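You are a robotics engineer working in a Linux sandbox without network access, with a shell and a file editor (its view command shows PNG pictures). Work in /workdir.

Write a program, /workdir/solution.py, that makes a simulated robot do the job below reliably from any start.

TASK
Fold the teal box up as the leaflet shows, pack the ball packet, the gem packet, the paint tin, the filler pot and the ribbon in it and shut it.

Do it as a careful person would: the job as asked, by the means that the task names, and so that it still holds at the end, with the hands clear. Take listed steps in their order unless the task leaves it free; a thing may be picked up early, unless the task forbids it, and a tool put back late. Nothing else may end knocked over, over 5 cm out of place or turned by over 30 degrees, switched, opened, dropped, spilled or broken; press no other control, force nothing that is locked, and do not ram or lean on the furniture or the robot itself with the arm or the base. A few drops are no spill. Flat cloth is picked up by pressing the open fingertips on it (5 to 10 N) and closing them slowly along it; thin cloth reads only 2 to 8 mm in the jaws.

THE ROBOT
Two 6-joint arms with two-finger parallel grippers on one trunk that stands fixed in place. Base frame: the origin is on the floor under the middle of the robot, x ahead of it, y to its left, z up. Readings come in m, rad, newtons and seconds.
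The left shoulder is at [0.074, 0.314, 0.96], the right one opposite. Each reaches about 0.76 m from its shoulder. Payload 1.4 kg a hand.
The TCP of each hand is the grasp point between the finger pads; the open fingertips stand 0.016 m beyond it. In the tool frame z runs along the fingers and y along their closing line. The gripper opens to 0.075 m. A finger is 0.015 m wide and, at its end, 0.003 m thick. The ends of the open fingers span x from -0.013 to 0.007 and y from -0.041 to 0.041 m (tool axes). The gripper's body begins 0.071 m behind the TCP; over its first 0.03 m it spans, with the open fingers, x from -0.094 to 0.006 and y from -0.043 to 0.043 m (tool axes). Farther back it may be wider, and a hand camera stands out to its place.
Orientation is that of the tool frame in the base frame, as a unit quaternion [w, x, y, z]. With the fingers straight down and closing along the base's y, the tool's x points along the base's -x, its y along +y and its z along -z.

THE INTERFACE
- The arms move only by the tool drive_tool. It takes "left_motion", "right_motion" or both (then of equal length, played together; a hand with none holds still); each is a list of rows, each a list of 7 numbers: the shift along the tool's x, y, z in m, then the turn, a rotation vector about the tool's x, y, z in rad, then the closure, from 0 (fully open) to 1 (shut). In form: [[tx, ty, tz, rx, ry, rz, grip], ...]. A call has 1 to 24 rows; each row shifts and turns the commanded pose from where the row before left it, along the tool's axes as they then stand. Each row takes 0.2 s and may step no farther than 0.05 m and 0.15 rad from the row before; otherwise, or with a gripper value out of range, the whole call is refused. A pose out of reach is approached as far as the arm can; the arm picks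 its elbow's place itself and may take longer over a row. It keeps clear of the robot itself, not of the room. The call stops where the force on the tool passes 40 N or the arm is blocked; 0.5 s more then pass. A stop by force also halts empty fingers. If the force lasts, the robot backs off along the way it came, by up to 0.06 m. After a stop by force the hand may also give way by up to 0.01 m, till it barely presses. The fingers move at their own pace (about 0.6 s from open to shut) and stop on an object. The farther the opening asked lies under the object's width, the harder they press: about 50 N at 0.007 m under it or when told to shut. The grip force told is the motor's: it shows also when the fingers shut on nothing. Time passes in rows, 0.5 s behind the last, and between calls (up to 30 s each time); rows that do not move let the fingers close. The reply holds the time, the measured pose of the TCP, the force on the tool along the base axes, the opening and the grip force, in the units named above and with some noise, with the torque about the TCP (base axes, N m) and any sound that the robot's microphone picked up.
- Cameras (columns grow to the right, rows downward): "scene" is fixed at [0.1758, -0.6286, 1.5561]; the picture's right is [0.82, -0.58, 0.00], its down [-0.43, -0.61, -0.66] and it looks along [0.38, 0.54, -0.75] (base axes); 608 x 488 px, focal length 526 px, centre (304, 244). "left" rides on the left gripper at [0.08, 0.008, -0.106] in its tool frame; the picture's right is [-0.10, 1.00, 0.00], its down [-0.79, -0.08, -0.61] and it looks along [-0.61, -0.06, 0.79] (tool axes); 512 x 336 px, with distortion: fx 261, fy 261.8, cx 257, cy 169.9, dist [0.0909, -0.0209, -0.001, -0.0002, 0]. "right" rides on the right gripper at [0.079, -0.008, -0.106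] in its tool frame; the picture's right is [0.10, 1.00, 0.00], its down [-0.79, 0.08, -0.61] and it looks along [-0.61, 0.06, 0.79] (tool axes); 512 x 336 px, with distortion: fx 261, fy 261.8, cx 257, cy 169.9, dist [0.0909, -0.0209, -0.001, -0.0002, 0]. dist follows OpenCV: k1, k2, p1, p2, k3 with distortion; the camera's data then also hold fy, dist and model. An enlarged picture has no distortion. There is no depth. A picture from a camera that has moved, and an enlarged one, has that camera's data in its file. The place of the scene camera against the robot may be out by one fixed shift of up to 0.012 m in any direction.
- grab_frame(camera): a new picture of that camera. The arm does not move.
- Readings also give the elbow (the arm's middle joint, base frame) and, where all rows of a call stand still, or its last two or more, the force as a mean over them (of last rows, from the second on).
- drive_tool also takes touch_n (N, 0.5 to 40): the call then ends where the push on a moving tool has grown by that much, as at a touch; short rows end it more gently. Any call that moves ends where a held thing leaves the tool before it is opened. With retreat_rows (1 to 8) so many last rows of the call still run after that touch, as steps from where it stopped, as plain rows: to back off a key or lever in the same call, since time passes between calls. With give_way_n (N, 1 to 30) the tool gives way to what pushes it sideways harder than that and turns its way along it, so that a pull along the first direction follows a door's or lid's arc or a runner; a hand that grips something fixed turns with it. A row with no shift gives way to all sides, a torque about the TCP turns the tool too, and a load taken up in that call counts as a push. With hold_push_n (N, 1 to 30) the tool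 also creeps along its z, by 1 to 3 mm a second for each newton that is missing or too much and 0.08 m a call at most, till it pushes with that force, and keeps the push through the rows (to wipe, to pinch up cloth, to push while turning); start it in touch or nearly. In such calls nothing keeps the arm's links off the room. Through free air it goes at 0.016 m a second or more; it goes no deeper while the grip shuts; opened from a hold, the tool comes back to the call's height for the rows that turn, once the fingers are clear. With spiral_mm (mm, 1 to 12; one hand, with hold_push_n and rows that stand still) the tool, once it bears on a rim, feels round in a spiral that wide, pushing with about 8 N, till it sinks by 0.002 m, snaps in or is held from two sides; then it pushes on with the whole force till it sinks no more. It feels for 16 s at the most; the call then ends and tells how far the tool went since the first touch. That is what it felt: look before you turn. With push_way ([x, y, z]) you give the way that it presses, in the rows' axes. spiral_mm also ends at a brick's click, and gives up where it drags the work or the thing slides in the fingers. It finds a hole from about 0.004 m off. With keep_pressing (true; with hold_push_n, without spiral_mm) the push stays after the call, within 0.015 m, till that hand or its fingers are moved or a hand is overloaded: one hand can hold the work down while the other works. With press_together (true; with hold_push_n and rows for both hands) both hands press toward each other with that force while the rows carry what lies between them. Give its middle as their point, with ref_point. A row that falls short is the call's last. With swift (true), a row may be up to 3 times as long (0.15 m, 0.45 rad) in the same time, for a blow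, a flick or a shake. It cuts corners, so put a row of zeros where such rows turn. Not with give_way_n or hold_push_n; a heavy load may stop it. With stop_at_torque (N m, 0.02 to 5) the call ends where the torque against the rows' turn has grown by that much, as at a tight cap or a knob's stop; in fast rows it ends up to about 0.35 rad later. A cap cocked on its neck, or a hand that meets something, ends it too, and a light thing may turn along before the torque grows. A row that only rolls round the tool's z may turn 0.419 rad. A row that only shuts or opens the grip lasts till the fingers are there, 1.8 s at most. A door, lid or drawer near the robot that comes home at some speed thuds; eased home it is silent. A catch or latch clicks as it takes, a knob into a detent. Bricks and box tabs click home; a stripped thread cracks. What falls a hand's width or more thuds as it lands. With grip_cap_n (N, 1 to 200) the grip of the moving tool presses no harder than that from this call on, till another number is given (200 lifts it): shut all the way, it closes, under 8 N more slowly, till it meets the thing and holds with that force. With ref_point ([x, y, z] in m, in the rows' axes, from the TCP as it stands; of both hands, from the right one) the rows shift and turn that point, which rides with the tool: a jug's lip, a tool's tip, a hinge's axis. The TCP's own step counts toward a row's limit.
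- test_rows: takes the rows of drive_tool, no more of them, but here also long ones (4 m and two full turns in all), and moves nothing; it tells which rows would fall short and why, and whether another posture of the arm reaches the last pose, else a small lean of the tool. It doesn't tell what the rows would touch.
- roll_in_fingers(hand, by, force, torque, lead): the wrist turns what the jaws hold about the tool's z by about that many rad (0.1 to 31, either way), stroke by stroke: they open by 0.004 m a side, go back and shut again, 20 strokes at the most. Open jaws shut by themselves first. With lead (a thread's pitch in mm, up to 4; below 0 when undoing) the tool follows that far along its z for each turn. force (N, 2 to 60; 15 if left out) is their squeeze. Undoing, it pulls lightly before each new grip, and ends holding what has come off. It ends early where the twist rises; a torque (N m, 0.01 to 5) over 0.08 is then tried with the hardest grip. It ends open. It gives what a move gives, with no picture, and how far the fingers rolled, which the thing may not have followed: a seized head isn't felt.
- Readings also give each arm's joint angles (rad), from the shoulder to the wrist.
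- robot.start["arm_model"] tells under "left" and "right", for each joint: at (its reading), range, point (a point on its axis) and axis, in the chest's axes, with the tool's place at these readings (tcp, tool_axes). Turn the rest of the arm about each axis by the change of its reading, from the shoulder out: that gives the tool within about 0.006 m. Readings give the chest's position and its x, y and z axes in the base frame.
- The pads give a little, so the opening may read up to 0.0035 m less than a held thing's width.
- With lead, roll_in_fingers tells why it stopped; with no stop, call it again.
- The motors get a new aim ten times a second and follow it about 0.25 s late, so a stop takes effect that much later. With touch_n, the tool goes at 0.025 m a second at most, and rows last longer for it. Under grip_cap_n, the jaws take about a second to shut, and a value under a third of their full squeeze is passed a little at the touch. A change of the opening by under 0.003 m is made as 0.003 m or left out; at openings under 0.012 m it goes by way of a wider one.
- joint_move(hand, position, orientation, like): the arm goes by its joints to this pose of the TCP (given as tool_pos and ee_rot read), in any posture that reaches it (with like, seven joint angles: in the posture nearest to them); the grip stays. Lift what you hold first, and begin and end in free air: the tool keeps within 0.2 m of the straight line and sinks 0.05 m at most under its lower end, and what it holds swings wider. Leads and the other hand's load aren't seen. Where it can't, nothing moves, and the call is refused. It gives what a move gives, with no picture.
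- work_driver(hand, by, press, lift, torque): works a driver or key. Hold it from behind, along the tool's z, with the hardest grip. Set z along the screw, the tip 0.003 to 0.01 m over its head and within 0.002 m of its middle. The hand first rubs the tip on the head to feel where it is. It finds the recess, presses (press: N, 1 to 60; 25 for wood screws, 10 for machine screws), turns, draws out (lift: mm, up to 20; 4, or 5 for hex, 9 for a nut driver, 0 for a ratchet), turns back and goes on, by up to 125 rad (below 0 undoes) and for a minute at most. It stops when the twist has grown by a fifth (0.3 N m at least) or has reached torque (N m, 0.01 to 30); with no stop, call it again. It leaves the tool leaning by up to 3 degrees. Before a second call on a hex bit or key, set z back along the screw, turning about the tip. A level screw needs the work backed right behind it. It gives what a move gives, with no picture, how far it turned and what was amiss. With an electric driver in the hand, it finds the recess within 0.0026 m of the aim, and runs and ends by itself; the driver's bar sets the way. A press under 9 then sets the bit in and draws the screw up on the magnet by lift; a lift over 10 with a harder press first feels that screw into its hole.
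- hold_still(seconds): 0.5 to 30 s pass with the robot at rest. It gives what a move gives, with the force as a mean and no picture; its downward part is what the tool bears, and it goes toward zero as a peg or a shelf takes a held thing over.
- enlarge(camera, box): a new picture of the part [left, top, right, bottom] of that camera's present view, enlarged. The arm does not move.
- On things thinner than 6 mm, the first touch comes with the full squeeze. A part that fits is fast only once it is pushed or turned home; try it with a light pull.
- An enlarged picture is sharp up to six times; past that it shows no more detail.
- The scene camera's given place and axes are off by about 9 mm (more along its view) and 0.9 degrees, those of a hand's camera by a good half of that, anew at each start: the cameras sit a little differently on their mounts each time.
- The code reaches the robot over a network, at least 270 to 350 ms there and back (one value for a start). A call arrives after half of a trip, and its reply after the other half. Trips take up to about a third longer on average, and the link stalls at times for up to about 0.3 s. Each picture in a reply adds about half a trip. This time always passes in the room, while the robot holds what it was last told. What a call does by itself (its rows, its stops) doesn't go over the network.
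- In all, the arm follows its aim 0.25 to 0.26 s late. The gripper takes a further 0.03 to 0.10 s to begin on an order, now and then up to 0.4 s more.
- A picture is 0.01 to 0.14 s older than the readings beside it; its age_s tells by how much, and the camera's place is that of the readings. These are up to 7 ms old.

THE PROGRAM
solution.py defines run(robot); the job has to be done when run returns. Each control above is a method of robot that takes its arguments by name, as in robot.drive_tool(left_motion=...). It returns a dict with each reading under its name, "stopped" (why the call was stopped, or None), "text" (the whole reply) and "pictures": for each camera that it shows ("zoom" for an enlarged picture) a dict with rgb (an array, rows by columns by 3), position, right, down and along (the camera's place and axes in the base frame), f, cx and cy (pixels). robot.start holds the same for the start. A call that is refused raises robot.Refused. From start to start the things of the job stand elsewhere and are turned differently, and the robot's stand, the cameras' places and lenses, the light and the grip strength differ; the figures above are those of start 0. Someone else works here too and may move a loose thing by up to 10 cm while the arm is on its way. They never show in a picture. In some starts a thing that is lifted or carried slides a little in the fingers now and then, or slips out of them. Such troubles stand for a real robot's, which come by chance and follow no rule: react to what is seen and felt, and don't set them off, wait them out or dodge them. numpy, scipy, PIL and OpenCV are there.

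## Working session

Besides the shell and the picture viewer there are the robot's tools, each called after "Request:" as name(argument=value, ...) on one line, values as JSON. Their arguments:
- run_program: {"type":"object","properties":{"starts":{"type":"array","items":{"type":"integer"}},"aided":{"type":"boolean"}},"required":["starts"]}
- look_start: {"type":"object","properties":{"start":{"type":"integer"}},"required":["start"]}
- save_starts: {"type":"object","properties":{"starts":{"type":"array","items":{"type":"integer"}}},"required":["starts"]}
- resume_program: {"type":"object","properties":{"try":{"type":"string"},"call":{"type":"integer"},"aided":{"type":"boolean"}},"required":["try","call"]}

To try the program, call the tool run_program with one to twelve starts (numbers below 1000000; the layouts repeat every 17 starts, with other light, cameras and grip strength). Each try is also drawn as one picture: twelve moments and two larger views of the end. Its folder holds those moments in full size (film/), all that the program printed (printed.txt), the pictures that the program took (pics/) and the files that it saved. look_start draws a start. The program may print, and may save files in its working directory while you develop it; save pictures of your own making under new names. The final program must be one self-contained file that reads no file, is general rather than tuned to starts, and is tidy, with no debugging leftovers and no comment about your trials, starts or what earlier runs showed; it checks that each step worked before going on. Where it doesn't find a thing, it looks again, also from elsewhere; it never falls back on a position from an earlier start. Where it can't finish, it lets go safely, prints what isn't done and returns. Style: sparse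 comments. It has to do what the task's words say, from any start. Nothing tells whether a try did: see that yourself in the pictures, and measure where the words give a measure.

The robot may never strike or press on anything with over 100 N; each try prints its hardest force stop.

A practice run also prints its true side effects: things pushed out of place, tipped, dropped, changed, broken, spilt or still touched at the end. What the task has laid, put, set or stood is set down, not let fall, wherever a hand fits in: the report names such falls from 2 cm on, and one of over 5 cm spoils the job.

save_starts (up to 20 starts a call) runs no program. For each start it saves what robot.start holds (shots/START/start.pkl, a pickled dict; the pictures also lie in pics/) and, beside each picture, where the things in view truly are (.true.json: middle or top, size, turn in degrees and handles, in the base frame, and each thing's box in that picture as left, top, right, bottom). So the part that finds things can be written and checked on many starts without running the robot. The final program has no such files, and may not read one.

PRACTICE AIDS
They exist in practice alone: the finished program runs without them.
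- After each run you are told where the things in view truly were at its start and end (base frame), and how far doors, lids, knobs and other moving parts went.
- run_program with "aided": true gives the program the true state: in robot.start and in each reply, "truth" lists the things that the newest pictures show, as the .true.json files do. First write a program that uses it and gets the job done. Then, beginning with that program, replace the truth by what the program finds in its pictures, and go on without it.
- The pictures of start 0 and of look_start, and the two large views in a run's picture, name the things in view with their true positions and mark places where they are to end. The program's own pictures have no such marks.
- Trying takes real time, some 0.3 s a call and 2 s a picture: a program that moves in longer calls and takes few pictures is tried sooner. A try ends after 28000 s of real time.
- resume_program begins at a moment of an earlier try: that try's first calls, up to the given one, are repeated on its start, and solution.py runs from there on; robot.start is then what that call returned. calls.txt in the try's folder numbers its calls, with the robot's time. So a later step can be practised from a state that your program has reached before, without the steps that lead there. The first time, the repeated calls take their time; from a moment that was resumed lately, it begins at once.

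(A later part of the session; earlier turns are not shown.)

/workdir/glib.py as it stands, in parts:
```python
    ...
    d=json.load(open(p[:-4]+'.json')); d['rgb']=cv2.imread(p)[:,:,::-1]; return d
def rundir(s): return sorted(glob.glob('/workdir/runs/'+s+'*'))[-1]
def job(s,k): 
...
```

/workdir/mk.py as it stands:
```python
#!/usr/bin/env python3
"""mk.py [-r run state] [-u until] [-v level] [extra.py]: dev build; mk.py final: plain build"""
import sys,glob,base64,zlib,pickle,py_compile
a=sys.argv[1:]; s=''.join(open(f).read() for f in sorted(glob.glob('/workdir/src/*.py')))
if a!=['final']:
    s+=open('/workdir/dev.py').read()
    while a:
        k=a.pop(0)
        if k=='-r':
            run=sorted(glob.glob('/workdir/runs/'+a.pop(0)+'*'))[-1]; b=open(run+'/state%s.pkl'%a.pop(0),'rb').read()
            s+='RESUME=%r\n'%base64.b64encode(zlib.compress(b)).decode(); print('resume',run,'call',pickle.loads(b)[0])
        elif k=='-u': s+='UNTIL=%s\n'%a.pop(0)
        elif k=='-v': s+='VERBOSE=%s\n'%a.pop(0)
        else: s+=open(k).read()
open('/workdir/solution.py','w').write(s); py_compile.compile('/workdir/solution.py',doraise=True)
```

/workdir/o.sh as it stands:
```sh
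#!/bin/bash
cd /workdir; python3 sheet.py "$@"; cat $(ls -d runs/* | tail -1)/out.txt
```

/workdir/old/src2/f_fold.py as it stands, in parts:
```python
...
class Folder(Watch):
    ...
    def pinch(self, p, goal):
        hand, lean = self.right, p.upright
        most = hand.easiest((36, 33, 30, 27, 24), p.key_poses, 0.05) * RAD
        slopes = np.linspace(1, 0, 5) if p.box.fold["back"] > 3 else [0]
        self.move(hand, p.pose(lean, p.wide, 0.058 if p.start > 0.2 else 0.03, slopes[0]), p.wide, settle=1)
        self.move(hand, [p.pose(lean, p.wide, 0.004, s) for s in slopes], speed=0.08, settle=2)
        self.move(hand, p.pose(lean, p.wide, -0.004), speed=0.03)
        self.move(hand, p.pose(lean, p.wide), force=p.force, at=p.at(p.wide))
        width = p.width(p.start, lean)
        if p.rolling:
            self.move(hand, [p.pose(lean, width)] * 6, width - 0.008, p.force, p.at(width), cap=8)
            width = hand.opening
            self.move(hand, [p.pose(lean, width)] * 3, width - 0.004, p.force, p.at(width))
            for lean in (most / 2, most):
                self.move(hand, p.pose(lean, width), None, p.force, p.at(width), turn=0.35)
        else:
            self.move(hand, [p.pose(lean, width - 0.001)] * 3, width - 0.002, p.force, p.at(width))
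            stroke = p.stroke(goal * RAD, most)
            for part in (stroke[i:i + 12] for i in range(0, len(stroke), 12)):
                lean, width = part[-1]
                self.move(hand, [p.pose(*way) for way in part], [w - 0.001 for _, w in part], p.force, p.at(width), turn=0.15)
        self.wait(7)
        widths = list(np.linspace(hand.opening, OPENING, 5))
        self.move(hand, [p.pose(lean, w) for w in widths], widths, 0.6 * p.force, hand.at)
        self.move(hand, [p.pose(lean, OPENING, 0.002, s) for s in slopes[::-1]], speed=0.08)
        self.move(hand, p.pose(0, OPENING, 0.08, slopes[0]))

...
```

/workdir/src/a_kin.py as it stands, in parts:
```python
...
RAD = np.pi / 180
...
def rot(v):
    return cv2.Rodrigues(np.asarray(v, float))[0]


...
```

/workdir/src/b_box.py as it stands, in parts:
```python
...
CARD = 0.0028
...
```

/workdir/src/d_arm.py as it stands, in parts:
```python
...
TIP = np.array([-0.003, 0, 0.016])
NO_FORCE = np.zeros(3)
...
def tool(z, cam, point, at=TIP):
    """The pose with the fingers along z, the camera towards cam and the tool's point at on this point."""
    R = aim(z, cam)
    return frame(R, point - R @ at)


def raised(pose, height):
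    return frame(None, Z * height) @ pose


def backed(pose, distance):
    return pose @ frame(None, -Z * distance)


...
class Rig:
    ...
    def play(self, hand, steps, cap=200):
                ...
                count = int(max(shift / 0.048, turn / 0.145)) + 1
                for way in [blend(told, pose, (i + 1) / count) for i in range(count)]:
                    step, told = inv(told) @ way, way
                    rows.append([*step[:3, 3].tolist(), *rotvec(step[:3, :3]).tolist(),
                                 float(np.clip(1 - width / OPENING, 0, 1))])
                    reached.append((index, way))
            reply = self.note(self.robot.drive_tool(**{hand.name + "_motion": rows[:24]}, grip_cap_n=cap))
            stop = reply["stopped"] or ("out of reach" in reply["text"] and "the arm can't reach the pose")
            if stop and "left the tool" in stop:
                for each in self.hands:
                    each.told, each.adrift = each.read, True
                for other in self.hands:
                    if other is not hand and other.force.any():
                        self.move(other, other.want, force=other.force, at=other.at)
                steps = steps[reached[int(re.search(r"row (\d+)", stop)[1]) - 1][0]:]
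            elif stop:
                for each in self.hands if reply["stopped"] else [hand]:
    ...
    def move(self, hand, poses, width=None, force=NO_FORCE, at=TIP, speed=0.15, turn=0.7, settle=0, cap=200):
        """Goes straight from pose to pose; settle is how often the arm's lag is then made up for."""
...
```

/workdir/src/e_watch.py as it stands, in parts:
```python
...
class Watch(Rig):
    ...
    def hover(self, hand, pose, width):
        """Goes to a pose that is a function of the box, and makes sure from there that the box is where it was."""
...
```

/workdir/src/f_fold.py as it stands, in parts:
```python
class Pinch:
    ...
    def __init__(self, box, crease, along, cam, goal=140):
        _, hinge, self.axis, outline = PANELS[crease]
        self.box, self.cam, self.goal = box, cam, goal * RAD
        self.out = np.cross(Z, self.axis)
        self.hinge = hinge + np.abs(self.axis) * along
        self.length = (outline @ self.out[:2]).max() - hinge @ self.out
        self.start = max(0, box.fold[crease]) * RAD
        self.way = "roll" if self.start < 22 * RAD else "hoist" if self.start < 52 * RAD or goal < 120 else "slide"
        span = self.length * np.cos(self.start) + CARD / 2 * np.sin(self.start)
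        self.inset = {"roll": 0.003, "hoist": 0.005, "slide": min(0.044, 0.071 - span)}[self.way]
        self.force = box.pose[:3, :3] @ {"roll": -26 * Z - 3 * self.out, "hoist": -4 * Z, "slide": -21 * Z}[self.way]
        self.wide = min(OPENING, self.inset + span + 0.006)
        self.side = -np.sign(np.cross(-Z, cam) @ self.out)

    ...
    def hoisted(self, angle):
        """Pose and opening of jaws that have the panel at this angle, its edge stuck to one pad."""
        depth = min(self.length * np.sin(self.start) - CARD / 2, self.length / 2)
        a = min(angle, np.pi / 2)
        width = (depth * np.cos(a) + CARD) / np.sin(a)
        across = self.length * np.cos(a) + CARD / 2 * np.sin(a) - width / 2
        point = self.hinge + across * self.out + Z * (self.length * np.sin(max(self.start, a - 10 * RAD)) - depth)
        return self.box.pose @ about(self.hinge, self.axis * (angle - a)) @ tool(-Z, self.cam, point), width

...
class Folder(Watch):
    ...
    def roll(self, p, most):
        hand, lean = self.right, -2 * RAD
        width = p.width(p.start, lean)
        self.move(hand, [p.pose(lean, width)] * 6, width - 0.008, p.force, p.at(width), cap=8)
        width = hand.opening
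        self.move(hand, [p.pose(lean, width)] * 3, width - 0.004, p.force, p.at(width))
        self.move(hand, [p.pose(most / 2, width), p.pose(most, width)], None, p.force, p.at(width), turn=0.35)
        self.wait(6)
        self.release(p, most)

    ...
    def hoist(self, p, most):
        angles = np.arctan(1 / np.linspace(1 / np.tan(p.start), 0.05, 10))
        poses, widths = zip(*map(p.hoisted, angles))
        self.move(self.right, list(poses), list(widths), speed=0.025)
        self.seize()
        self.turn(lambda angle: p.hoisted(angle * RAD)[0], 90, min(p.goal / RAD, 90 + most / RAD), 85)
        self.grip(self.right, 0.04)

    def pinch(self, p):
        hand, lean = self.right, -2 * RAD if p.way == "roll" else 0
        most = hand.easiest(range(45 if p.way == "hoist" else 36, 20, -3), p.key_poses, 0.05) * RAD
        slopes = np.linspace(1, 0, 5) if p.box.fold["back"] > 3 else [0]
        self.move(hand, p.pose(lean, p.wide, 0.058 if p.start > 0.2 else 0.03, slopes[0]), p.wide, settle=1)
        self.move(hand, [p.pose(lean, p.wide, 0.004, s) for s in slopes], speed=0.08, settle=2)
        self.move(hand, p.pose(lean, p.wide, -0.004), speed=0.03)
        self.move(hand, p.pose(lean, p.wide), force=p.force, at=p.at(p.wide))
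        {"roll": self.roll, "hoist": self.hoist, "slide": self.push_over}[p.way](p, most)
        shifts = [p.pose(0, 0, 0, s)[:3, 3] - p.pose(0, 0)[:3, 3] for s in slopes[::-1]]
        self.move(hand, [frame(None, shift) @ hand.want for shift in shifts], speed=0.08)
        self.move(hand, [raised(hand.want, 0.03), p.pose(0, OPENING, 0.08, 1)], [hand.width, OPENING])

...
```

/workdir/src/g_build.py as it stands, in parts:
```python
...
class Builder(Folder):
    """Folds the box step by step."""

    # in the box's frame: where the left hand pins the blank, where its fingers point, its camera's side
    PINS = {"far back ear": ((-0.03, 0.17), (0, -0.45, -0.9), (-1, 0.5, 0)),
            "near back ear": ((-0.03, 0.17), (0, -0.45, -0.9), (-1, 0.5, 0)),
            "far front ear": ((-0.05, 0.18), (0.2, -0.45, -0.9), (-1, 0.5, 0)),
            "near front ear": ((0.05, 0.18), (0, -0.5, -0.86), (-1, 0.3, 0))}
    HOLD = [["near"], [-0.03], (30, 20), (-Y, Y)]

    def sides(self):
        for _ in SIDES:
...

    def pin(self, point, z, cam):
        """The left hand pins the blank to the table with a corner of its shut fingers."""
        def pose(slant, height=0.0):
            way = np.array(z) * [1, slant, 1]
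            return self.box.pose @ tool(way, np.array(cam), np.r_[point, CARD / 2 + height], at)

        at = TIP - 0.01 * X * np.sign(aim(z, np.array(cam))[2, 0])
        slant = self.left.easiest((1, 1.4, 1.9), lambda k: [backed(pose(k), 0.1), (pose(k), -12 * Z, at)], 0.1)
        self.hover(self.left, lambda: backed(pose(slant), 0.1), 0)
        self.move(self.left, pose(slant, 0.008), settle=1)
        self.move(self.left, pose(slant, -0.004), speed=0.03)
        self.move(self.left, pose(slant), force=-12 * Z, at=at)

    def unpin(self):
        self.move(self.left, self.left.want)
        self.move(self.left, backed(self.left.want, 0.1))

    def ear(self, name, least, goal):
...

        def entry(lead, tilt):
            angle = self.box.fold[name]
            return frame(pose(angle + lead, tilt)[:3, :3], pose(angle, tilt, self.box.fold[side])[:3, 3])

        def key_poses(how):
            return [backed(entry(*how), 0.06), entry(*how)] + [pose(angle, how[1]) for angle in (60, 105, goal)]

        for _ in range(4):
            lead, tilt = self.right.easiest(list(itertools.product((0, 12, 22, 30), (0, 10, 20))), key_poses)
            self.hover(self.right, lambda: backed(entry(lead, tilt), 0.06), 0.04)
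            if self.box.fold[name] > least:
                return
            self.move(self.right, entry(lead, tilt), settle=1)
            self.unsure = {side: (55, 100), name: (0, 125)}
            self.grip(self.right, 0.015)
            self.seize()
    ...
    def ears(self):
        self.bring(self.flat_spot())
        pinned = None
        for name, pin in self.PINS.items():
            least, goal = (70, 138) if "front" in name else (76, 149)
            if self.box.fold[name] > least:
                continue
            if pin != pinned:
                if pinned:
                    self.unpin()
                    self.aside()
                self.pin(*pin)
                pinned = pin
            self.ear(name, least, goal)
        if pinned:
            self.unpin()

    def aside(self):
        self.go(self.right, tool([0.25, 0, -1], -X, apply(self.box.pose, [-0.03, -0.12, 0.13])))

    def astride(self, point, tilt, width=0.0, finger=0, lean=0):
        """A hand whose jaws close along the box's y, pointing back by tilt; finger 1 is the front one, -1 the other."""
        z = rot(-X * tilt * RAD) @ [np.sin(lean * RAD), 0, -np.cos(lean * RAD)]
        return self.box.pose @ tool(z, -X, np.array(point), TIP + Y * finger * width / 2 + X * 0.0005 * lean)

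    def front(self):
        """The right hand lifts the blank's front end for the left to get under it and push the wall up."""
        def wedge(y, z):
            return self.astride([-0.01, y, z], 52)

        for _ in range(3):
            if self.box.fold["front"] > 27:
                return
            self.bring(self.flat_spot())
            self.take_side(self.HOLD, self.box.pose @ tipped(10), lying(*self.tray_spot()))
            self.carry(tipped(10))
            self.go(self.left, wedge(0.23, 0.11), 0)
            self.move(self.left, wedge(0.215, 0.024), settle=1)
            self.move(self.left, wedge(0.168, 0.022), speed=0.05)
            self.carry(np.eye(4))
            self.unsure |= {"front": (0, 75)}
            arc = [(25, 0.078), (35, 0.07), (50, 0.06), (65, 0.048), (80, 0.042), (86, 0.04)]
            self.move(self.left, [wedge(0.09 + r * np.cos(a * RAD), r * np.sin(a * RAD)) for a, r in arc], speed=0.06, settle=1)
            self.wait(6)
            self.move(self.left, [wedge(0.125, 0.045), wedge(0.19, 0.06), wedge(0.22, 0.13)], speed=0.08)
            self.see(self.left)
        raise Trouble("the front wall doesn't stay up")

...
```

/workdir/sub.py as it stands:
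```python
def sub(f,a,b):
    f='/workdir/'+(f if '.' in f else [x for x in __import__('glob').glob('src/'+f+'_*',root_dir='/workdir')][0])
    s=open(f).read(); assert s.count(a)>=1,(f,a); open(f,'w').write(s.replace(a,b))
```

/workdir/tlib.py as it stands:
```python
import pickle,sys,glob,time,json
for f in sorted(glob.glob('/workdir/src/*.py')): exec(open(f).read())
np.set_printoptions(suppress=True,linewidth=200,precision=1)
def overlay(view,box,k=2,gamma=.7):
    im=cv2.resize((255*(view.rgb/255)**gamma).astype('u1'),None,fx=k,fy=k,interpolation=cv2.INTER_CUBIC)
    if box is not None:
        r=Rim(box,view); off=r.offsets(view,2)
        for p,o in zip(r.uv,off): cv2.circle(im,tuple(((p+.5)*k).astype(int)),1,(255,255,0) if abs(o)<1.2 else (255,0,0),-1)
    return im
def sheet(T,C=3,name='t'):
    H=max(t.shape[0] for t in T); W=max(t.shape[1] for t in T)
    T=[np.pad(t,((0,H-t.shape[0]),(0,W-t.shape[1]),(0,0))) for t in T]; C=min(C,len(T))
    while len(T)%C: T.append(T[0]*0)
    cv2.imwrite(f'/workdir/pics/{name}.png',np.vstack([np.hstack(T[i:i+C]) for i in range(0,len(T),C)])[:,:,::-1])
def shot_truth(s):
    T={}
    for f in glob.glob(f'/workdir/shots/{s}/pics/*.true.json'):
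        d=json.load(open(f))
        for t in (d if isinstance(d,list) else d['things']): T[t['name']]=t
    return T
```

```bash
cd /workdir && python3 - <<'E'
from sub import sub
s=open('src/g_build.py').read()
a=s.index("    # in the box's frame: where"); b=s.index('    HOLD =')
s=s[:a]+s[b:]
a=s.index('    def pin(self'); b=s.index('    def unpin')
s=s[:a]+'''    def astride(self, point, tilt, width=0.0, finger=0, lean=0):
        """A hand whose jaws close along the box's y, pointing back by tilt; finger 1 is the front one, -1 the other."""
        z = rot(-X * tilt * RAD) @ [np.sin(lean * RAD), 0, -np.cos(lean * RAD)]
        return self.box.pose @ tool(z, -X, np.array(point), TIP + Y * finger * width / 2 + X * 0.0005 * lean)

    def pin(self, x):
        """The left hand pins the blank's front end to the table."""
        def pose(height):
            return self.astride([x, 0.182, CARD + height], 41)

        self.hover(self.left, lambda: backed(pose(0.02), 0.1), 0)
        self.move(self.left, pose(0.008), settle=1)
        self.move(self.left, pose(-0.004), speed=0.03)
        self.move(self.left, pose(0), force=-12 * Z)

'''+s[b:]
s=s.replace('self.move(self.left, backed(self.left.want, 0.1))','self.move(self.left, backed(raised(self.left.want, 0.02), 0.1))')
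a=s.index('    def astride',s.index('    def aside')); b=s.index('    def front(self')
s=s[:a]+s[b:]
s=s.replace('''        for name, pin in self.PINS.items():
''','''        for name, pin in (("far back ear", -0.055), ("near back ear", -0.055), ("far front ear", -0.055), ("near front ear", 0.055)):
''').replace('self.pin(*pin)','self.pin(pin)').replace('''                    self.unpin()
                    self.aside()
''','''                    self.aside()
                    self.unpin()
''')
open('src/g_build.py','w').write(s)
sub('f','self.start < 22 * RAD','self.start < 12 * RAD')
sub('f','{"roll": -26 * Z - 3 * self.out, "hoist": -4 * Z,','{"roll": -24 * Z - 3 * self.out, "hoist": -7 * Z,')
sub('f','hand, lean = self.right, -2 * RAD\n','hand, lean = self.right, p.upright\n')
sub('f','hand, lean = self.right, -2 * RAD if p.way == "roll" else 0','hand, lean = self.right, p.upright')
sub('f','''        self.wide = min(''','''        self.upright = -4 * RAD if self.way == "roll" else 0
        self.wide = min(''')
sub('f','''        point = self.hinge + across * self.out + Z * (self.length * np.sin(max(self.start, a - 10 * RAD)) - depth)
''','''        height = self.length * np.sin(max(self.start, min(a - 8 * RAD, 60 * RAD))) - depth
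        point = self.hinge + across * self.out + Z * height
''')
sub('f','''        angles = np.arctan(1 / np.linspace(1 / np.tan(p.start), 0.05, 10))
        poses, widths = zip(*map(p.hoisted, angles))
        self.move(self.right, list(poses), list(widths), speed=0.025)
''','''        angles = np.arctan(1 / np.linspace(1 / np.tan(p.start), 0.05, 12))
        for part, force in ((angles[angles < 0.7], p.force), (angles[angles >= 0.7], NO_FORCE)):
            if len(part):
                poses, widths = zip(*map(p.hoisted, part))
                self.move(self.right, list(poses), list(widths), force, speed=0.025)
''')
sub('i','for _ in range(3):','for _ in range(4):')
E
python3 /tmp/e.py; ./mk.py
```

```text
(0.41, -0.17, 0) (0.4, -0.03, 0) far front ear/r/ear 0.03 J6+; far front ear/r/seize 0.03 J6+; inner wall/l/press_home 0.04 other; wings and flap/r/aside 0.01 J4+
(0.4, -0.17, 0) (0.44, -0.03, 0) far wing/r/crease 0.01 J3-; far wing/r/pinch -0.04 J4+
(0.38, -0.17, 0) (0.385, -0.03, 0) inner wall/l/press_home 0.04 other; wings and flap/r/aside 0.01 J4+
(0.41, -0.3, 0) (0.4, -0.19, 0) 
(0.41, -0.24, 0) (0.4, -0.12, 0) wings and flap/r/aside 0.01 J4+
```

Request:
run_program(starts=[3,12,5], aided=true)

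```text
start 3: the program ran to its end; ended at 1065 s after 522 calls; force stops 3, the hardest at 40 N; side effects: none; picture: runs/058_start3/film.png
truly, at the start (base frame, m): teal box middle [0.424, -0.391, 0.741], turned 161.0 degrees; ball packet middle [0.439, 0.04, 0.758], turned 152.0 degrees; teal box inside top [0.424, -0.393, 0.743], turned 161.0 degrees; gem packet middle [0.441, 0.13, 0.757], turned 152.0 degrees; paint tin middle [0.551, 0.165, 0.758], turned 152.0 degrees; filler pot middle [0.48, 0.203, 0.758], turned 152.0 degrees; ribbon middle [0.512, 0.092, 0.757], turned 152.0 degrees; teal box right front ear middle [0.359, -0.25, 0.741], turned to -0.0 degrees (shut 90.0, open 0.0); teal box right side middle [0.322, -0.356, 0.741], turned to -0.0 degrees (shut 90.0, open 0.0); teal box wall top middle [0.471, -0.256, 0.741], turned to -0.0 degrees (shut 90.0, open 0.0); teal box front wall middle [0.461, -0.284, 0.741], turned to -0.0 degrees (shut 90.0, open 0.0); teal box inner wall middle [0.48, -0.228, 0.741], turned to -0.0 degrees (shut 90.0, open 0.0); teal box right back ear middle [0.285, -0.462, 0.741], turned to 0.0 degrees (shut 90.0, open 0.0); teal box left front ear middle [0.563, -0.32, 0.741], turned to -0.0 degrees (shut 90.0, open 0.0); teal box back wall middle [0.387, -0.498, 0.741], turned to -0.0 degrees (shut 90.0, open 0.0); teal box left side middle [0.526, -0.426, 0.741], turned to -0.0 degrees (shut 90.0, open 0.0)
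truly, at the end (base frame, m): teal box middle [0.346, -0.162, 0.742], turned -177.0 degrees; ball packet middle [0.443, 0.05, 0.758], turned 152.0 degrees; teal box inside top [0.346, -0.164, 0.743], turned -177.0 degrees; paint tin middle [0.555, 0.175, 0.758], turned 153.0 degrees; ribbon middle [0.516, 0.102, 0.757], turned 152.0 degrees; teal box right back ear middle [0.293, -0.254, 0.773], turned to 79.7 degrees (shut 90.0, open 0.0); teal box right side middle [0.26, -0.167, 0.768], turned to 80.3 degrees (shut 90.0, open 0.0); teal box back wall middle [0.352, -0.275, 0.742], turned to -0.0 degrees (shut 90.0, open 0.0); teal box left back ear middle [0.407, -0.244, 0.773], turned to 86.9 degrees (shut 90.0, open 0.0); teal box right front ear middle [0.281, -0.068, 0.772], turned to 61.7 degrees (shut 90.0, open 0.0); teal box left side middle [0.432, -0.158, 0.768], turned to 80.5 degrees (shut 90.0, open 0.0); teal box right lid wing middle [0.26, -0.392, 0.742], turned to 0.6 degrees (shut 90.0, open 0.0); teal box lid middle [0.357, -0.383, 0.741], turned to 0.0 degrees (shut 90.0, open 0.0); teal box front wall middle [0.34, -0.05, 0.749], turned to 16.6 degrees (shut 90.0, open 0.0); teal box left front ear middle [0.399, -0.071, 0.772], turned to 80.4 degrees (shut 90.0, open 0.0); teal box inner wall middle [0.339, -0.033, 0.785], turned to 71.3 degrees (shut 90.0, open 0.0)
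truly, parts that move: teal box right front ear turns from 90 (shut) to 0 (open) degrees: -0 at the start, -2.2 to 130.8 on the way, 61.7 at the end; teal box right side turns from 90 (shut) to 0 (open) degrees: -0 at the start, -0 to 135.5 on the way, 80.3 at the end; teal box wall top turns from 90 (shut) to 0 (open) degrees: -0 at the start, -0.1 to 57.9 on the way, 30.9 at the end; teal box front wall turns from 90 (shut) to 0 (open) degrees: -0 at the start, -3 to 90.7 on the way, 16.6 at the end; teal box inner wall turns from 90 (shut) to 0 (open) degrees: -0 at the start, -0 to 124.9 on the way, 71.3 at the end; teal box right back ear turns from 90 (shut) to 0 (open) degrees: 0 at the start, -2.2 to 147.7 on the way, 79.7 at the end; teal box left front ear turns from 90 (shut) to 0 (open) degrees: -0 at the start, -2.8 to 136.8 on the way, 80.4 at the end; teal box back wall turns from 90 (shut) to 0 (open) degrees: -0 at the start, -2.2 to 10 on the way, -0 at the end

start 12: the program ran to its end; ended at 934 s after 440 calls; force stops 0; side effects: kit box right side is still touched; picture: runs/058_start12/film.png
truly, at the start (base frame, m): teal box middle [0.503, -0.131, 0.741], turned 169.0 degrees; ball packet middle [0.491, 0.269, 0.758], turned 65.0 degrees; teal box inside top [0.503, -0.133, 0.743], turned 169.0 degrees; gem packet middle [0.58, 0.272, 0.757], turned 65.0 degrees; paint tin middle [0.623, 0.165, 0.758], turned 65.0 degrees; filler pot middle [0.656, 0.237, 0.758], turned 65.0 degrees; ribbon middle [0.547, 0.199, 0.757], turned 65.0 degrees; teal box right front ear middle [0.417, -0.001, 0.741], turned to -0.0 degrees (shut 90.0, open 0.0); teal box right side middle [0.397, -0.111, 0.741], turned to -0.0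 degrees (shut 90.0, open 0.0); teal box right back ear middle [0.376, -0.222, 0.741], turned to 0.0 degrees (shut 90.0, open 0.0); teal box front wall middle [0.524, -0.02, 0.741], turned to -0.0 degrees (shut 90.0, open 0.0); teal box wall top middle [0.529, 0.01, 0.741], turned to -0.0 degrees (shut 90.0, open 0.0); teal box inner wall middle [0.535, 0.039, 0.741], turned to -0.0 degrees (shut 90.0, open 0.0); teal box back wall middle [0.482, -0.243, 0.741], turned to -0.0 degrees (shut 90.0, open 0.0); teal box right lid wing middle [0.366, -0.334, 0.741], turned to 0.0 degrees (shut 90.0, open 0.0); teal box left front ear middle [0.63, -0.04, 0.741], turned to -0.0 degrees (shut 90.0, open 0.0)
truly, at the end (base frame, m): teal box middle [0.396, -0.018, 0.742], turned -175.0 degrees; ball packet middle [0.491, 0.269, 0.758], turned 65.0 degrees; teal box inside top [0.396, -0.02, 0.743], turned -175.0 degrees; gem packet middle [0.58, 0.272, 0.757], turned 65.0 degrees; paint tin middle [0.623, 0.165, 0.758], turned 65.0 degrees; filler pot middle [0.656, 0.237, 0.758], turned 65.0 degrees; ribbon middle [0.547, 0.199, 0.757], turned 65.0 degrees; teal box right back ear middle [0.347, -0.107, 0.772], turned to 87.6 degrees (shut 90.0, open 0.0); teal box right side middle [0.311, -0.025, 0.768], turned to 81.3 degrees (shut 90.0, open 0.0); teal box back wall middle [0.405, -0.131, 0.742], turned to -0.0 degrees (shut 90.0, open 0.0); teal box right front ear middle [0.333, 0.065, 0.772], turned to 80.4 degrees (shut 90.0, open 0.0); teal box left back ear middle [0.46, -0.098, 0.773], turned to 86.8 degrees (shut 90.0, open 0.0); teal box left side middle [0.482, -0.011, 0.768], turned to 80.0 degrees (shut 90.0, open 0.0); teal box front wall middle [0.388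, 0.088, 0.759], turned to 40.9 degrees (shut 90.0, open 0.0); teal box inner wall middle [0.388, 0.089, 0.797], turned to 73.5 degrees (shut 90.0, open 0.0); teal box right lid wing middle [0.317, -0.25, 0.742], turned to 0.1 degrees (shut 90.0, open 0.0)
truly, parts that move: teal box right front ear turns from 90 (shut) to 0 (open) degrees: -0 at the start, -4 to 136.5 on the way, 80.4 at the end; teal box right side turns from 90 (shut) to 0 (open) degrees: -0 at the start, -0 to 136.5 on the way, 81.3 at the end; teal box right back ear turns from 90 (shut) to 0 (open) degrees: 0 at the start, -4 to 148.6 on the way, 87.6 at the end; teal box front wall turns from 90 (shut) to 0 (open) degrees: -0 at the start, -3.3 to 90.8 on the way, 40.9 at the end; teal box wall top turns from 90 (shut) to 0 (open) degrees: -0 at the start, -0.1 to 57.8 on the way, 32.8 at the end; teal box inner wall turns from 90 (shut) to 0 (open) degrees: -0 at the start, -0 to 122.5 on the way, 73.5 at the end; teal box back wall turns from 90 (shut) to 0 (open) degrees: -0 at the start, -0.7 to 9.3 on the way, -0 at the end; teal box right lid wing turns from 90 (shut) to 0 (open) degrees: 0 at the start, 0 to 0.1 on the way, 0.1 at the end

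start 5: the program ran to its end; ended at 812 s after 374 calls; force stops 0; side effects: none; picture: runs/058_start5/film.png
truly, at the start (base frame, m): teal box middle [0.358, -0.183, 0.741], turned 176.0 degrees; ball packet middle [0.39, 0.312, 0.758], turned 5.0 degrees; teal box inside top [0.358, -0.185, 0.743], turned 176.0 degrees; gem packet middle [0.437, 0.236, 0.757], turned 5.0 degrees; paint tin middle [0.365, 0.146, 0.758], turned 5.0 degrees; filler pot middle [0.444, 0.153, 0.758], turned 5.0 degrees; ribbon middle [0.357, 0.229, 0.757], turned 5.0 degrees; supplies board middle [0.396, 0.244, 0.758], turned 5.0 degrees; teal box right front ear middle [0.258, -0.064, 0.741], turned to -0.0 degrees (shut 90.0, open 0.0); teal box right side middle [0.25, -0.176, 0.741], turned to -0.0 degrees (shut 90.0, open 0.0); teal box front wall middle [0.365, -0.07, 0.741], turned to -0.0 degrees (shut 90.0, open 0.0); teal box wall top middle [0.367, -0.04, 0.741], turned to -0.0 degrees (shut 90.0, open 0.0); teal box inner wall middle [0.369, -0.011, 0.741], turned to -0.0 degrees (shut 90.0, open 0.0); teal box left front ear middle [0.473, -0.077, 0.741], turned to -0.0 degrees (shut 90.0, open 0.0); teal box right back ear middle [0.243, -0.288, 0.741], turned to 0.0 degrees (shut 90.0, open 0.0); teal box left side middle [0.466, -0.19, 0.741], turned to -0.0 degrees (shut 90.0, open 0.0)
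truly, at the end (base frame, m): teal box middle [0.378, -0.04, 0.742], turned 179.0 degrees; ball packet middle [0.39, 0.312, 0.758], turned 5.0 degrees; teal box inside top [0.378, -0.041, 0.743], turned 179.0 degrees; paint tin middle [0.365, 0.146, 0.758], turned 5.0 degrees; filler pot middle [0.444, 0.153, 0.758], turned 5.0 degrees; ribbon middle [0.357, 0.229, 0.757], turned 5.0 degrees; teal box right back ear middle [0.321, -0.124, 0.772], turned to 87.0 degrees (shut 90.0, open 0.0); teal box right side middle [0.293, -0.039, 0.768], turned to 82.0 degrees (shut 90.0, open 0.0); teal box back wall middle [0.376, -0.153, 0.741], turned to -0.0 degrees (shut 90.0, open 0.0); teal box right front ear middle [0.323, 0.048, 0.772], turned to 82.6 degrees (shut 90.0, open 0.0); teal box left back ear middle [0.434, -0.125, 0.772], turned to 87.7 degrees (shut 90.0, open 0.0); teal box inner wall middle [0.379, 0.055, 0.797], turned to 61.2 degrees (shut 90.0, open 0.0); teal box front wall middle [0.379, 0.064, 0.762], turned to 50.2 degrees (shut 90.0, open 0.0); teal box right lid wing middle [0.277, -0.263, 0.742], turned to 0.1 degrees (shut 90.0, open 0.0); teal box left side middle [0.464, -0.041, 0.768], turned to 80.8 degrees (shut 90.0, open 0.0); teal box wall top middle [0.379, 0.08, 0.786], turned to 49.7 degrees (shut 90.0, open 0.0)
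truly, parts that move: teal box right front ear turns from 90 (shut) to 0 (open) degrees: -0 at the start, -1.7 to 137.4 on the way, 82.6 at the end; teal box right side turns from 90 (shut) to 0 (open) degrees: -0 at the start, -0 to 135.2 on the way, 82 at the end; teal box front wall turns from 90 (shut) to 0 (open) degrees: -0 at the start, -1.9 to 90.6 on the way, 50.2 at the end; teal box wall top turns from 90 (shut) to 0 (open) degrees: -0 at the start, -0.1 to 93.6 on the way, 49.7 at the end; teal box inner wall turns from 90 (shut) to 0 (open) degrees: -0 at the start, -0 to 109.5 on the way, 61.2 at the end; teal box left front ear turns from 90 (shut) to 0 (open) degrees: -0 at the start, -0 to 137.1 on the way, 85.5 at the end; teal box right back ear turns from 90 (shut) to 0 (open) degrees: 0 at the start, -1.7 to 147.4 on the way, 87 at the end; teal box left side turns from 90 (shut) to 0 (open) degrees: -0 at the start, -0 to 131.1 on the way, 80.8 at the end
```

```bash
cd /workdir && cat > o.py <<'E'
import sys,glob,re
"""o.py RUN [from step] : compact log"""
for run in sorted(glob.glob('/workdir/runs/'+sys.argv[1]+'*')):
    k=int(sys.argv[2]) if len(sys.argv)>2 else 0; on=k==0; left=0; print('####',run[14:])
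    for l in open(run+'/out.txt'):
        l=l.rstrip(); m=re.match(r'== (\d+)',l)
        if m: on=int(m[1])>=k
        if not on or l.startswith(' cal'): continue
        if 'left the tool' in l: left+=1; continue
        l=re.sub(r' \(the readings are.*|; the commanded.*|approached as far as the arm can','',l).replace('stopped in ','').replace('the force on the tool passed its limit','FORCE')
        l=re.sub(r'T\(\S+ \S+ \S+\) (?=e)','',l).replace(' look ',' ')
        print(l[:170]+(' ~%d'%left if left else '')); left=0
E
python3 o.py 058
```

```text
#### 058_start12
== 0 finding the box #0 t=0
 #8 r n113 0.97 BAD e(15 12 1.6 z2.4)
edge 0.3425000000000002 [0.4, -0.17, 0.0] [0.405, -0.03, 0.0]
== 1 the side walls #36 t=85
 #55 r n129 0.97 e(-1 -3 -0.5 z0.5) near 14/14
Trouble with the side walls: the card isn't in the fingers ~1
 #73 r n148 0.87 e(-1 -7 -0.5 z-1.1) near 33/34
 #93 r n164 0.94 e(-2 -6 -0.6 z-0.2) near 67/67
 #111 r n158 0.94 e(-2 -6 -0.5 z-0.5) near 80/81
 #124 r n109 0.99 e(-2 -4 -0.5 z1.6) near 81/81
 #144 r n105 0.91 e(-1 -3 -0.7 z0.7) far 19/19
 #162 r n95 0.88 e(-2 -4 -1.0 z0.7) far 79/80
 #164 r n103 0.86 BAD e(-3 -2 -0.7 z0.5)
== 2 gauging the left arm #167 t=348
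== 3 the ears #190 t=406
 #209 r n129 0.93 e(-4 -5 -0.3 z1.4) far 80/80 fbe 89/88
 #223 r n246 0.88 e(-2 -4 -0.8 z0.6) near 81/81 nbe 88/88
 #237 r n113 0.94 e(-3 -3 -0.7 z2.0) far 79/80 ffe 82/81
 #260 r n230 0.91 e(-3 -3 -0.3 z1.5) near 81/81 nfe 82/80
== 4 the front wall #262 t=585
 #283 l n136 0.96 UNSHOWN e(-2 -5 -0.2 z0.3) front 31/30 near 55/89
 #286 l n213 0.89 e(-2 -7 -0.6 z0.4) front 29/29 near 88/89
== 5 the inner wall #286 t=637
  ! #287 right hand out of reach, : row 6 (row 6: the arm would meet the other arm; short by 0.012 m and 0.0 rad)
Trouble with the inner wall: the arm can't reach the pose
  ! #291 right hand out of reach, : row 1 (row 1: the arm would meet the other arm; short by 0.011 m and 0.0 rad)
The right hand can't withdraw: the arm can't reach the pose
  #325 roll_over T(0.409 -0.013 1 tilt3) front 86 top 36 inner 87 near 88 nfe 89 nbe 88 far 85 ffe 89 ~2
Trouble with the inner wall: the tabs don't click ~1
 #374 r n53 0.41 BAD e(-8 -5 -0.8 z1.0) inner 103/74 near 88/81 nfe 90/80 far 89/80
 #376 r n93 0.54 BAD e(-3 -6 -0.5 z2.5) inner 103/74 near 85/81 nfe 90/80 far 89/80 ffe 90/81
 #378 r n118 0.45 BAD e(-5 -4 -0.9 z1.0) front 88/45 inner 103/74 near 87/81 nfe 90/80 far 89/80 ffe 90/81
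 #380 r n114 0.52 BAD e(2 -5 -1.0 z2.6) front 89/45 inner 103/74 near 89/81 nfe 90/80 far 87/80 ffe 90/81
 #382 r n152 0.57 BAD e(-1 -7 -1.1 z-0.0) front 90/45 top 76/31 inner 103/74 near 89/81 nfe 90/80 ffe 90/81
  ! #405 left hand out of reach, : row 1 (row 1: the arm would meet the other arm; short by 0.01 m and 0.0 rad)
Trouble with the inner wall: the arm can't reach the pose
  ! #406 right hand out of reach, : row 1 (row 1: the arm would meet the other arm; short by 0.005 m and 0.017 rad)
The right hand can't withdraw: the arm can't reach the pose
 #414 r n117 0.77 e(-0 -8 -0.9 z1.7) inner 103/74 near 80/80 nfe 90/80 far 83/80
  ! #434 left hand out of reach, : row 1 (row 1: the arm would meet the other arm; short by 0.007 m and 0.017 rad)
Trouble with the inner wall: the arm can't reach the pose
  ! #435 right hand out of reach, : row 1 (row 1: the arm would meet the other arm; short by 0.004 m and 0.017 rad)
The right hand can't withdraw: the arm can't reach the pose
GAVE UP
== end #440 t=934 T(0.396 -0.018 5) front 41 inner 74 near 81 nfe 80 nbe 88 far 80 fbe 87
#### 058_start3
== 0 finding the box #0 t=0
edge 0.20750000000000005 [0.385, -0.255, 0.0] [0.375, -0.185, 0.0]
== 1 the side walls #32 t=68
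  ! #44 row 11 (right hand): the arm was blocked (hand on something outside)
Trouble with the side walls: row 11 (right hand): the arm was blocked (hand on something outside)
 #53 r n133 0.99 e(8 -7 -0.4 z-0.3) far 4/4
 #70 r n97 0.97 e(8 -9 -0.5 z-0.1) far 22/22
 #92 r n92 0.97 e(7 -9 -1.0 z0.3) far 81/80 ~3
  ! #97 row 1 (right hand): FORCE at 40 N
Trouble with the side walls: row 1 (right hand): FORCE at 40 N
 #122 r n105 0.94 e(7 -9 -0.3 z-0.7) near 19/19
  ! #129 row 3 (right hand): FORCE at 40 N
Trouble with the side walls: row 3 (right hand): FORCE at 40 N
 #137 r n149 0.85 e(9 -6 -0.2 z-0.2) near 19/20
 #158 r n139 0.90 e(8 -9 -0.8 z-0.3) near 62/63 ~2
 #177 r n125 0.94 e(8 -10 -0.7 z-0.6) near 80/80
 #189 r n119 0.98 e(9 -9 -0.2 z-0.6) near 81/80
== 2 gauging the left arm #189 t=374
== 3 the ears #206 t=424
 #226 r n121 0.92 e(5 -8 -0.5 z1.8) far 81/81 fbe 89/88
 #240 r n252 0.95 e(8 -8 -1.0 z0.0) near 80/80 nbe 88/87
 #254 r n114 0.91 e(6 -6 -0.7 z0.5) far 81/81 ffe 82/81
 #277 r n188 0.94 e(7 -6 -0.1 z-0.5) near 81/81 nfe 78/77
== 4 the front wall #279 t=600
 #291 r n90 0.97 e(9 -8 -0.5 z-0.4) near 81/81
 #312 l n140 0.85 UNSHOWN e(13 -9 -0.4 z1.1) front 31/28 top 1/6 near 66/87
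 #313 s n196 0.96 UNSHOWN e(9 -8 -1.0 z-3.6) front -3/28 top 0/6 near 65/87
 #314 s n196 0.97 UNSHOWN e(9 -8 -0.9 z-3.0) front -3/28 top 0/6 near 65/87
Trouble with the front wall: the box can't be made out
 #322 r n154 0.98 UNSHOWN e(10 -8 0.0 z-1.5) front 30/26 near 80/81
 #324 r n100 0.93 e(8 -8 -0.1 z-0.8) front 30/26 top 1/6 near 81/81
 #345 l n131 0.83 UNSHOWN e(12 -8 -0.6 z0.5) front 34/31 top 1/6 near 70/89 nfe 78/83
 #346 s n287 0.98 e(7 -8 -0.8 z0.1) front 32/31 top 1/6 near 65/89 nfe 78/83
 #347 s n285 0.98 e(6 -8 -0.8 z0.3) front 32/31 top 1/6 near 66/89 nfe 78/83
Trouble with the front wall: the box can't be made out
== 5 the inner wall #352 t=759
 #355 r n153 0.97 UNSHOWN e(10 -8 -0.7 z-1.3) front 34/31 near 80/81
 #357 r n93 0.87 UNSHOWN e(7 -8 -0.8 z-0.2) front 35/31 top 1/6 near 82/81
 #359 r n157 0.92 e(7 -7 -0.9 z-0.9) front 35/31 top 1/6 near 81/81
  #392 roll_over T(0.363 -0.177 0 tilt1) front 55 top 31 inner 74 near 89 nfe 87 nbe 85 far 81 ffe 82 fbe 87 ~4
  ! #407 left hand out of reach, : row 5 (row 5: the arm would meet the other arm; short by 0.01 m and 0.035 rad)
Trouble with the inner wall: the arm can't reach the pose
  ! #409 right hand out of reach, : row 1 (row 1: the arm would meet the other arm; short by 0.005 m and 0.035 rad)
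The right hand can't withdraw: the arm can't reach the pose
 #417 r n66 0.55 BAD e(8 -12 -0.8 z3.1) inner 103/72 near 86/81 nfe 90/76 far 88/81
 #419 r n95 0.57 BAD e(10 -9 -0.7 z2.4) inner 103/72 near 89/81 nfe 90/76 far 86/81 ffe 90/80
 #423 r n73 0.59 BAD e(4 -11 -0.8 z1.6) inner 103/72 near 87/81 nfe 90/76
  ! #449 left hand out of reach, : row 5 (row 5: the arm would meet the other arm; short by 0.014 m and 0.035 rad)
Trouble with the inner wall: the arm can't reach the pose
  ! #450 right hand out of reach, : row 1 (row 1: the arm would meet the other arm; short by 0.004 m and 0.017 rad) | row 1 (left hand): FORCE at 40 N (t
The right hand can't withdraw: row 1 (left hand): FORCE at 40 N
 #458 r n114 0.82 e(11 -9 -1.1 z-1.7) inner 103/72 near 81/81 nfe 90/77
  ! #483 left hand out of reach, : row 4 (row 4: the arm would meet the other arm; short by 0.004 m and 0.017 rad)
Trouble with the inner wall: the arm can't reach the pose
  ! #485 right hand out of reach, : row 1 (row 1: the arm would meet the other arm; short by 0.01 m and 0.0 rad)
The right hand can't withdraw: the arm can't reach the pose
 #493 r n112 0.77 e(7 -12 -0.7 z-0.4) inner 103/72 near 84/81 nfe 90/77 nbe 85/80
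  ! #516 left hand out of reach, : row 5 (row 5: the arm would meet the other arm; short by 0.014 m and 0.035 rad)
Trouble with the inner wall: the arm can't reach the pose
  ! #518 right hand out of reach, : row 1 (row 1: the arm would meet the other arm; short by 0.01 m and 0.0 rad)
The right hand can't withdraw: the arm can't reach the pose
GAVE UP
== end #522 t=1065 T(0.346 -0.162 3) front 17 near 80 nfe 62 nbe 80 far 80 fbe 87
#### 058_start5
== 0 finding the box #0 t=0
edge 0.20750000000000005 [0.4, -0.17, 0.0] [0.39, -0.045, 0.0]
== 1 the side walls #36 t=86
 #55 r n109 0.78 UNSHOWN e(13 -1 0.1 z-0.9) far 1/19
 #57 r n182 0.95 e(13 -1 0.2 z-0.3) far 16/19
 #75 r n93 0.89 e(15 -4 -0.3 z0.5) far 76/77
 #89 r n110 0.92 e(15 -4 -0.5 z0.5) far 77/77
 #109 r n101 0.99 e(15 -4 -0.3 z-0.5) near 19/19
 #125 r n97 0.99 e(14 -5 0.4 z-0.4) near 68/68
 #144 r n106 0.95 e(15 -5 0.5 z-0.0) near 80/80
== 2 gauging the left arm #144 t=314
 #160 l n138 0.96 BAD e(18 -9 0.7 z-0.5)
== 3 the ears #167 t=375
 #186 r n123 0.92 e(12 -5 -0.2 z1.2) far 77/77 fbe 89/88
 #200 r n245 0.92 e(13 -3 -0.3 z0.4) near 80/80 nbe 88/87
 #214 r n112 0.99 e(14 -1 -0.2 z0.6) far 77/78 ffe 82/81
 #237 r n207 0.92 e(14 -3 0.1 z0.9) near 81/80 nfe 82/81
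== 4 the front wall #239 t=558
 #259 l n135 0.95 UNSHOWN e(16 -5 0.4 z0.3) front 33/32 near 58/89
 #262 l n231 0.93 e(16 -6 0.1 z0.6) front 30/31 near 88/89
== 5 the inner wall #262 t=611
  ! #263 right hand out of reach, : row 6 (row 6: the arm would meet the other arm; short by 0.007 m and 0.0 rad)
Trouble with the inner wall: the arm can't reach the pose
  ! #266 right hand out of reach, : row 2 (row 2: the arm would meet the other arm; short by 0.011 m and 0.0 rad)
The right hand can't withdraw: the arm can't reach the pose
  #299 roll_over T(0.377 -0.041 -1 tilt1) front 52 top 49 inner 61 near 89 nfe 86 nbe 87 far 82 ffe 83 fbe 88 ~1
  ! #311 left hand out of reach, : row 1 (row 1: the arm would meet the other arm; short by 0.007 m and 0.017 rad)
Trouble with the inner wall: the arm can't reach the pose
  ! #314 right hand out of reach, : row 1 (row 1: the arm would meet the other arm; short by 0.012 m and 0.0 rad)
The right hand can't withdraw: the arm can't reach the pose
  ! #342 left hand out of reach, : row 1 (row 1: the arm would meet the other arm; short by 0.01 m and 0.017 rad)
Trouble with the inner wall: the arm can't reach the pose
  ! #344 right hand out of reach, : row 1 (row 1: the arm would meet the other arm; short by 0.011 m and 0.0 rad)
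The right hand can't withdraw: the arm can't reach the pose
 #351 r n98 0.82 e(15 -6 0.1 z1.3) front 87/50 top 75/50 inner 103/61 near 82/82 nfe 90/82 far 87/81
  ! #369 left hand out of reach, : row 1 (row 1: the arm would meet the other arm; short by 0.005 m and 0.0 rad)
Trouble with the inner wall: the arm can't reach the pose
  ! #370 right hand out of reach, : row 1 (row 1: the arm would meet the other arm; short by 0.003 m and 0.017 rad)
The right hand can't withdraw: the arm can't reach the pose
GAVE UP
== end #374 t=812 T(0.378 -0.040 -1) front 50 top 50 inner 61 near 82 nfe 83 nbe 87 far 81 fbe 88
```

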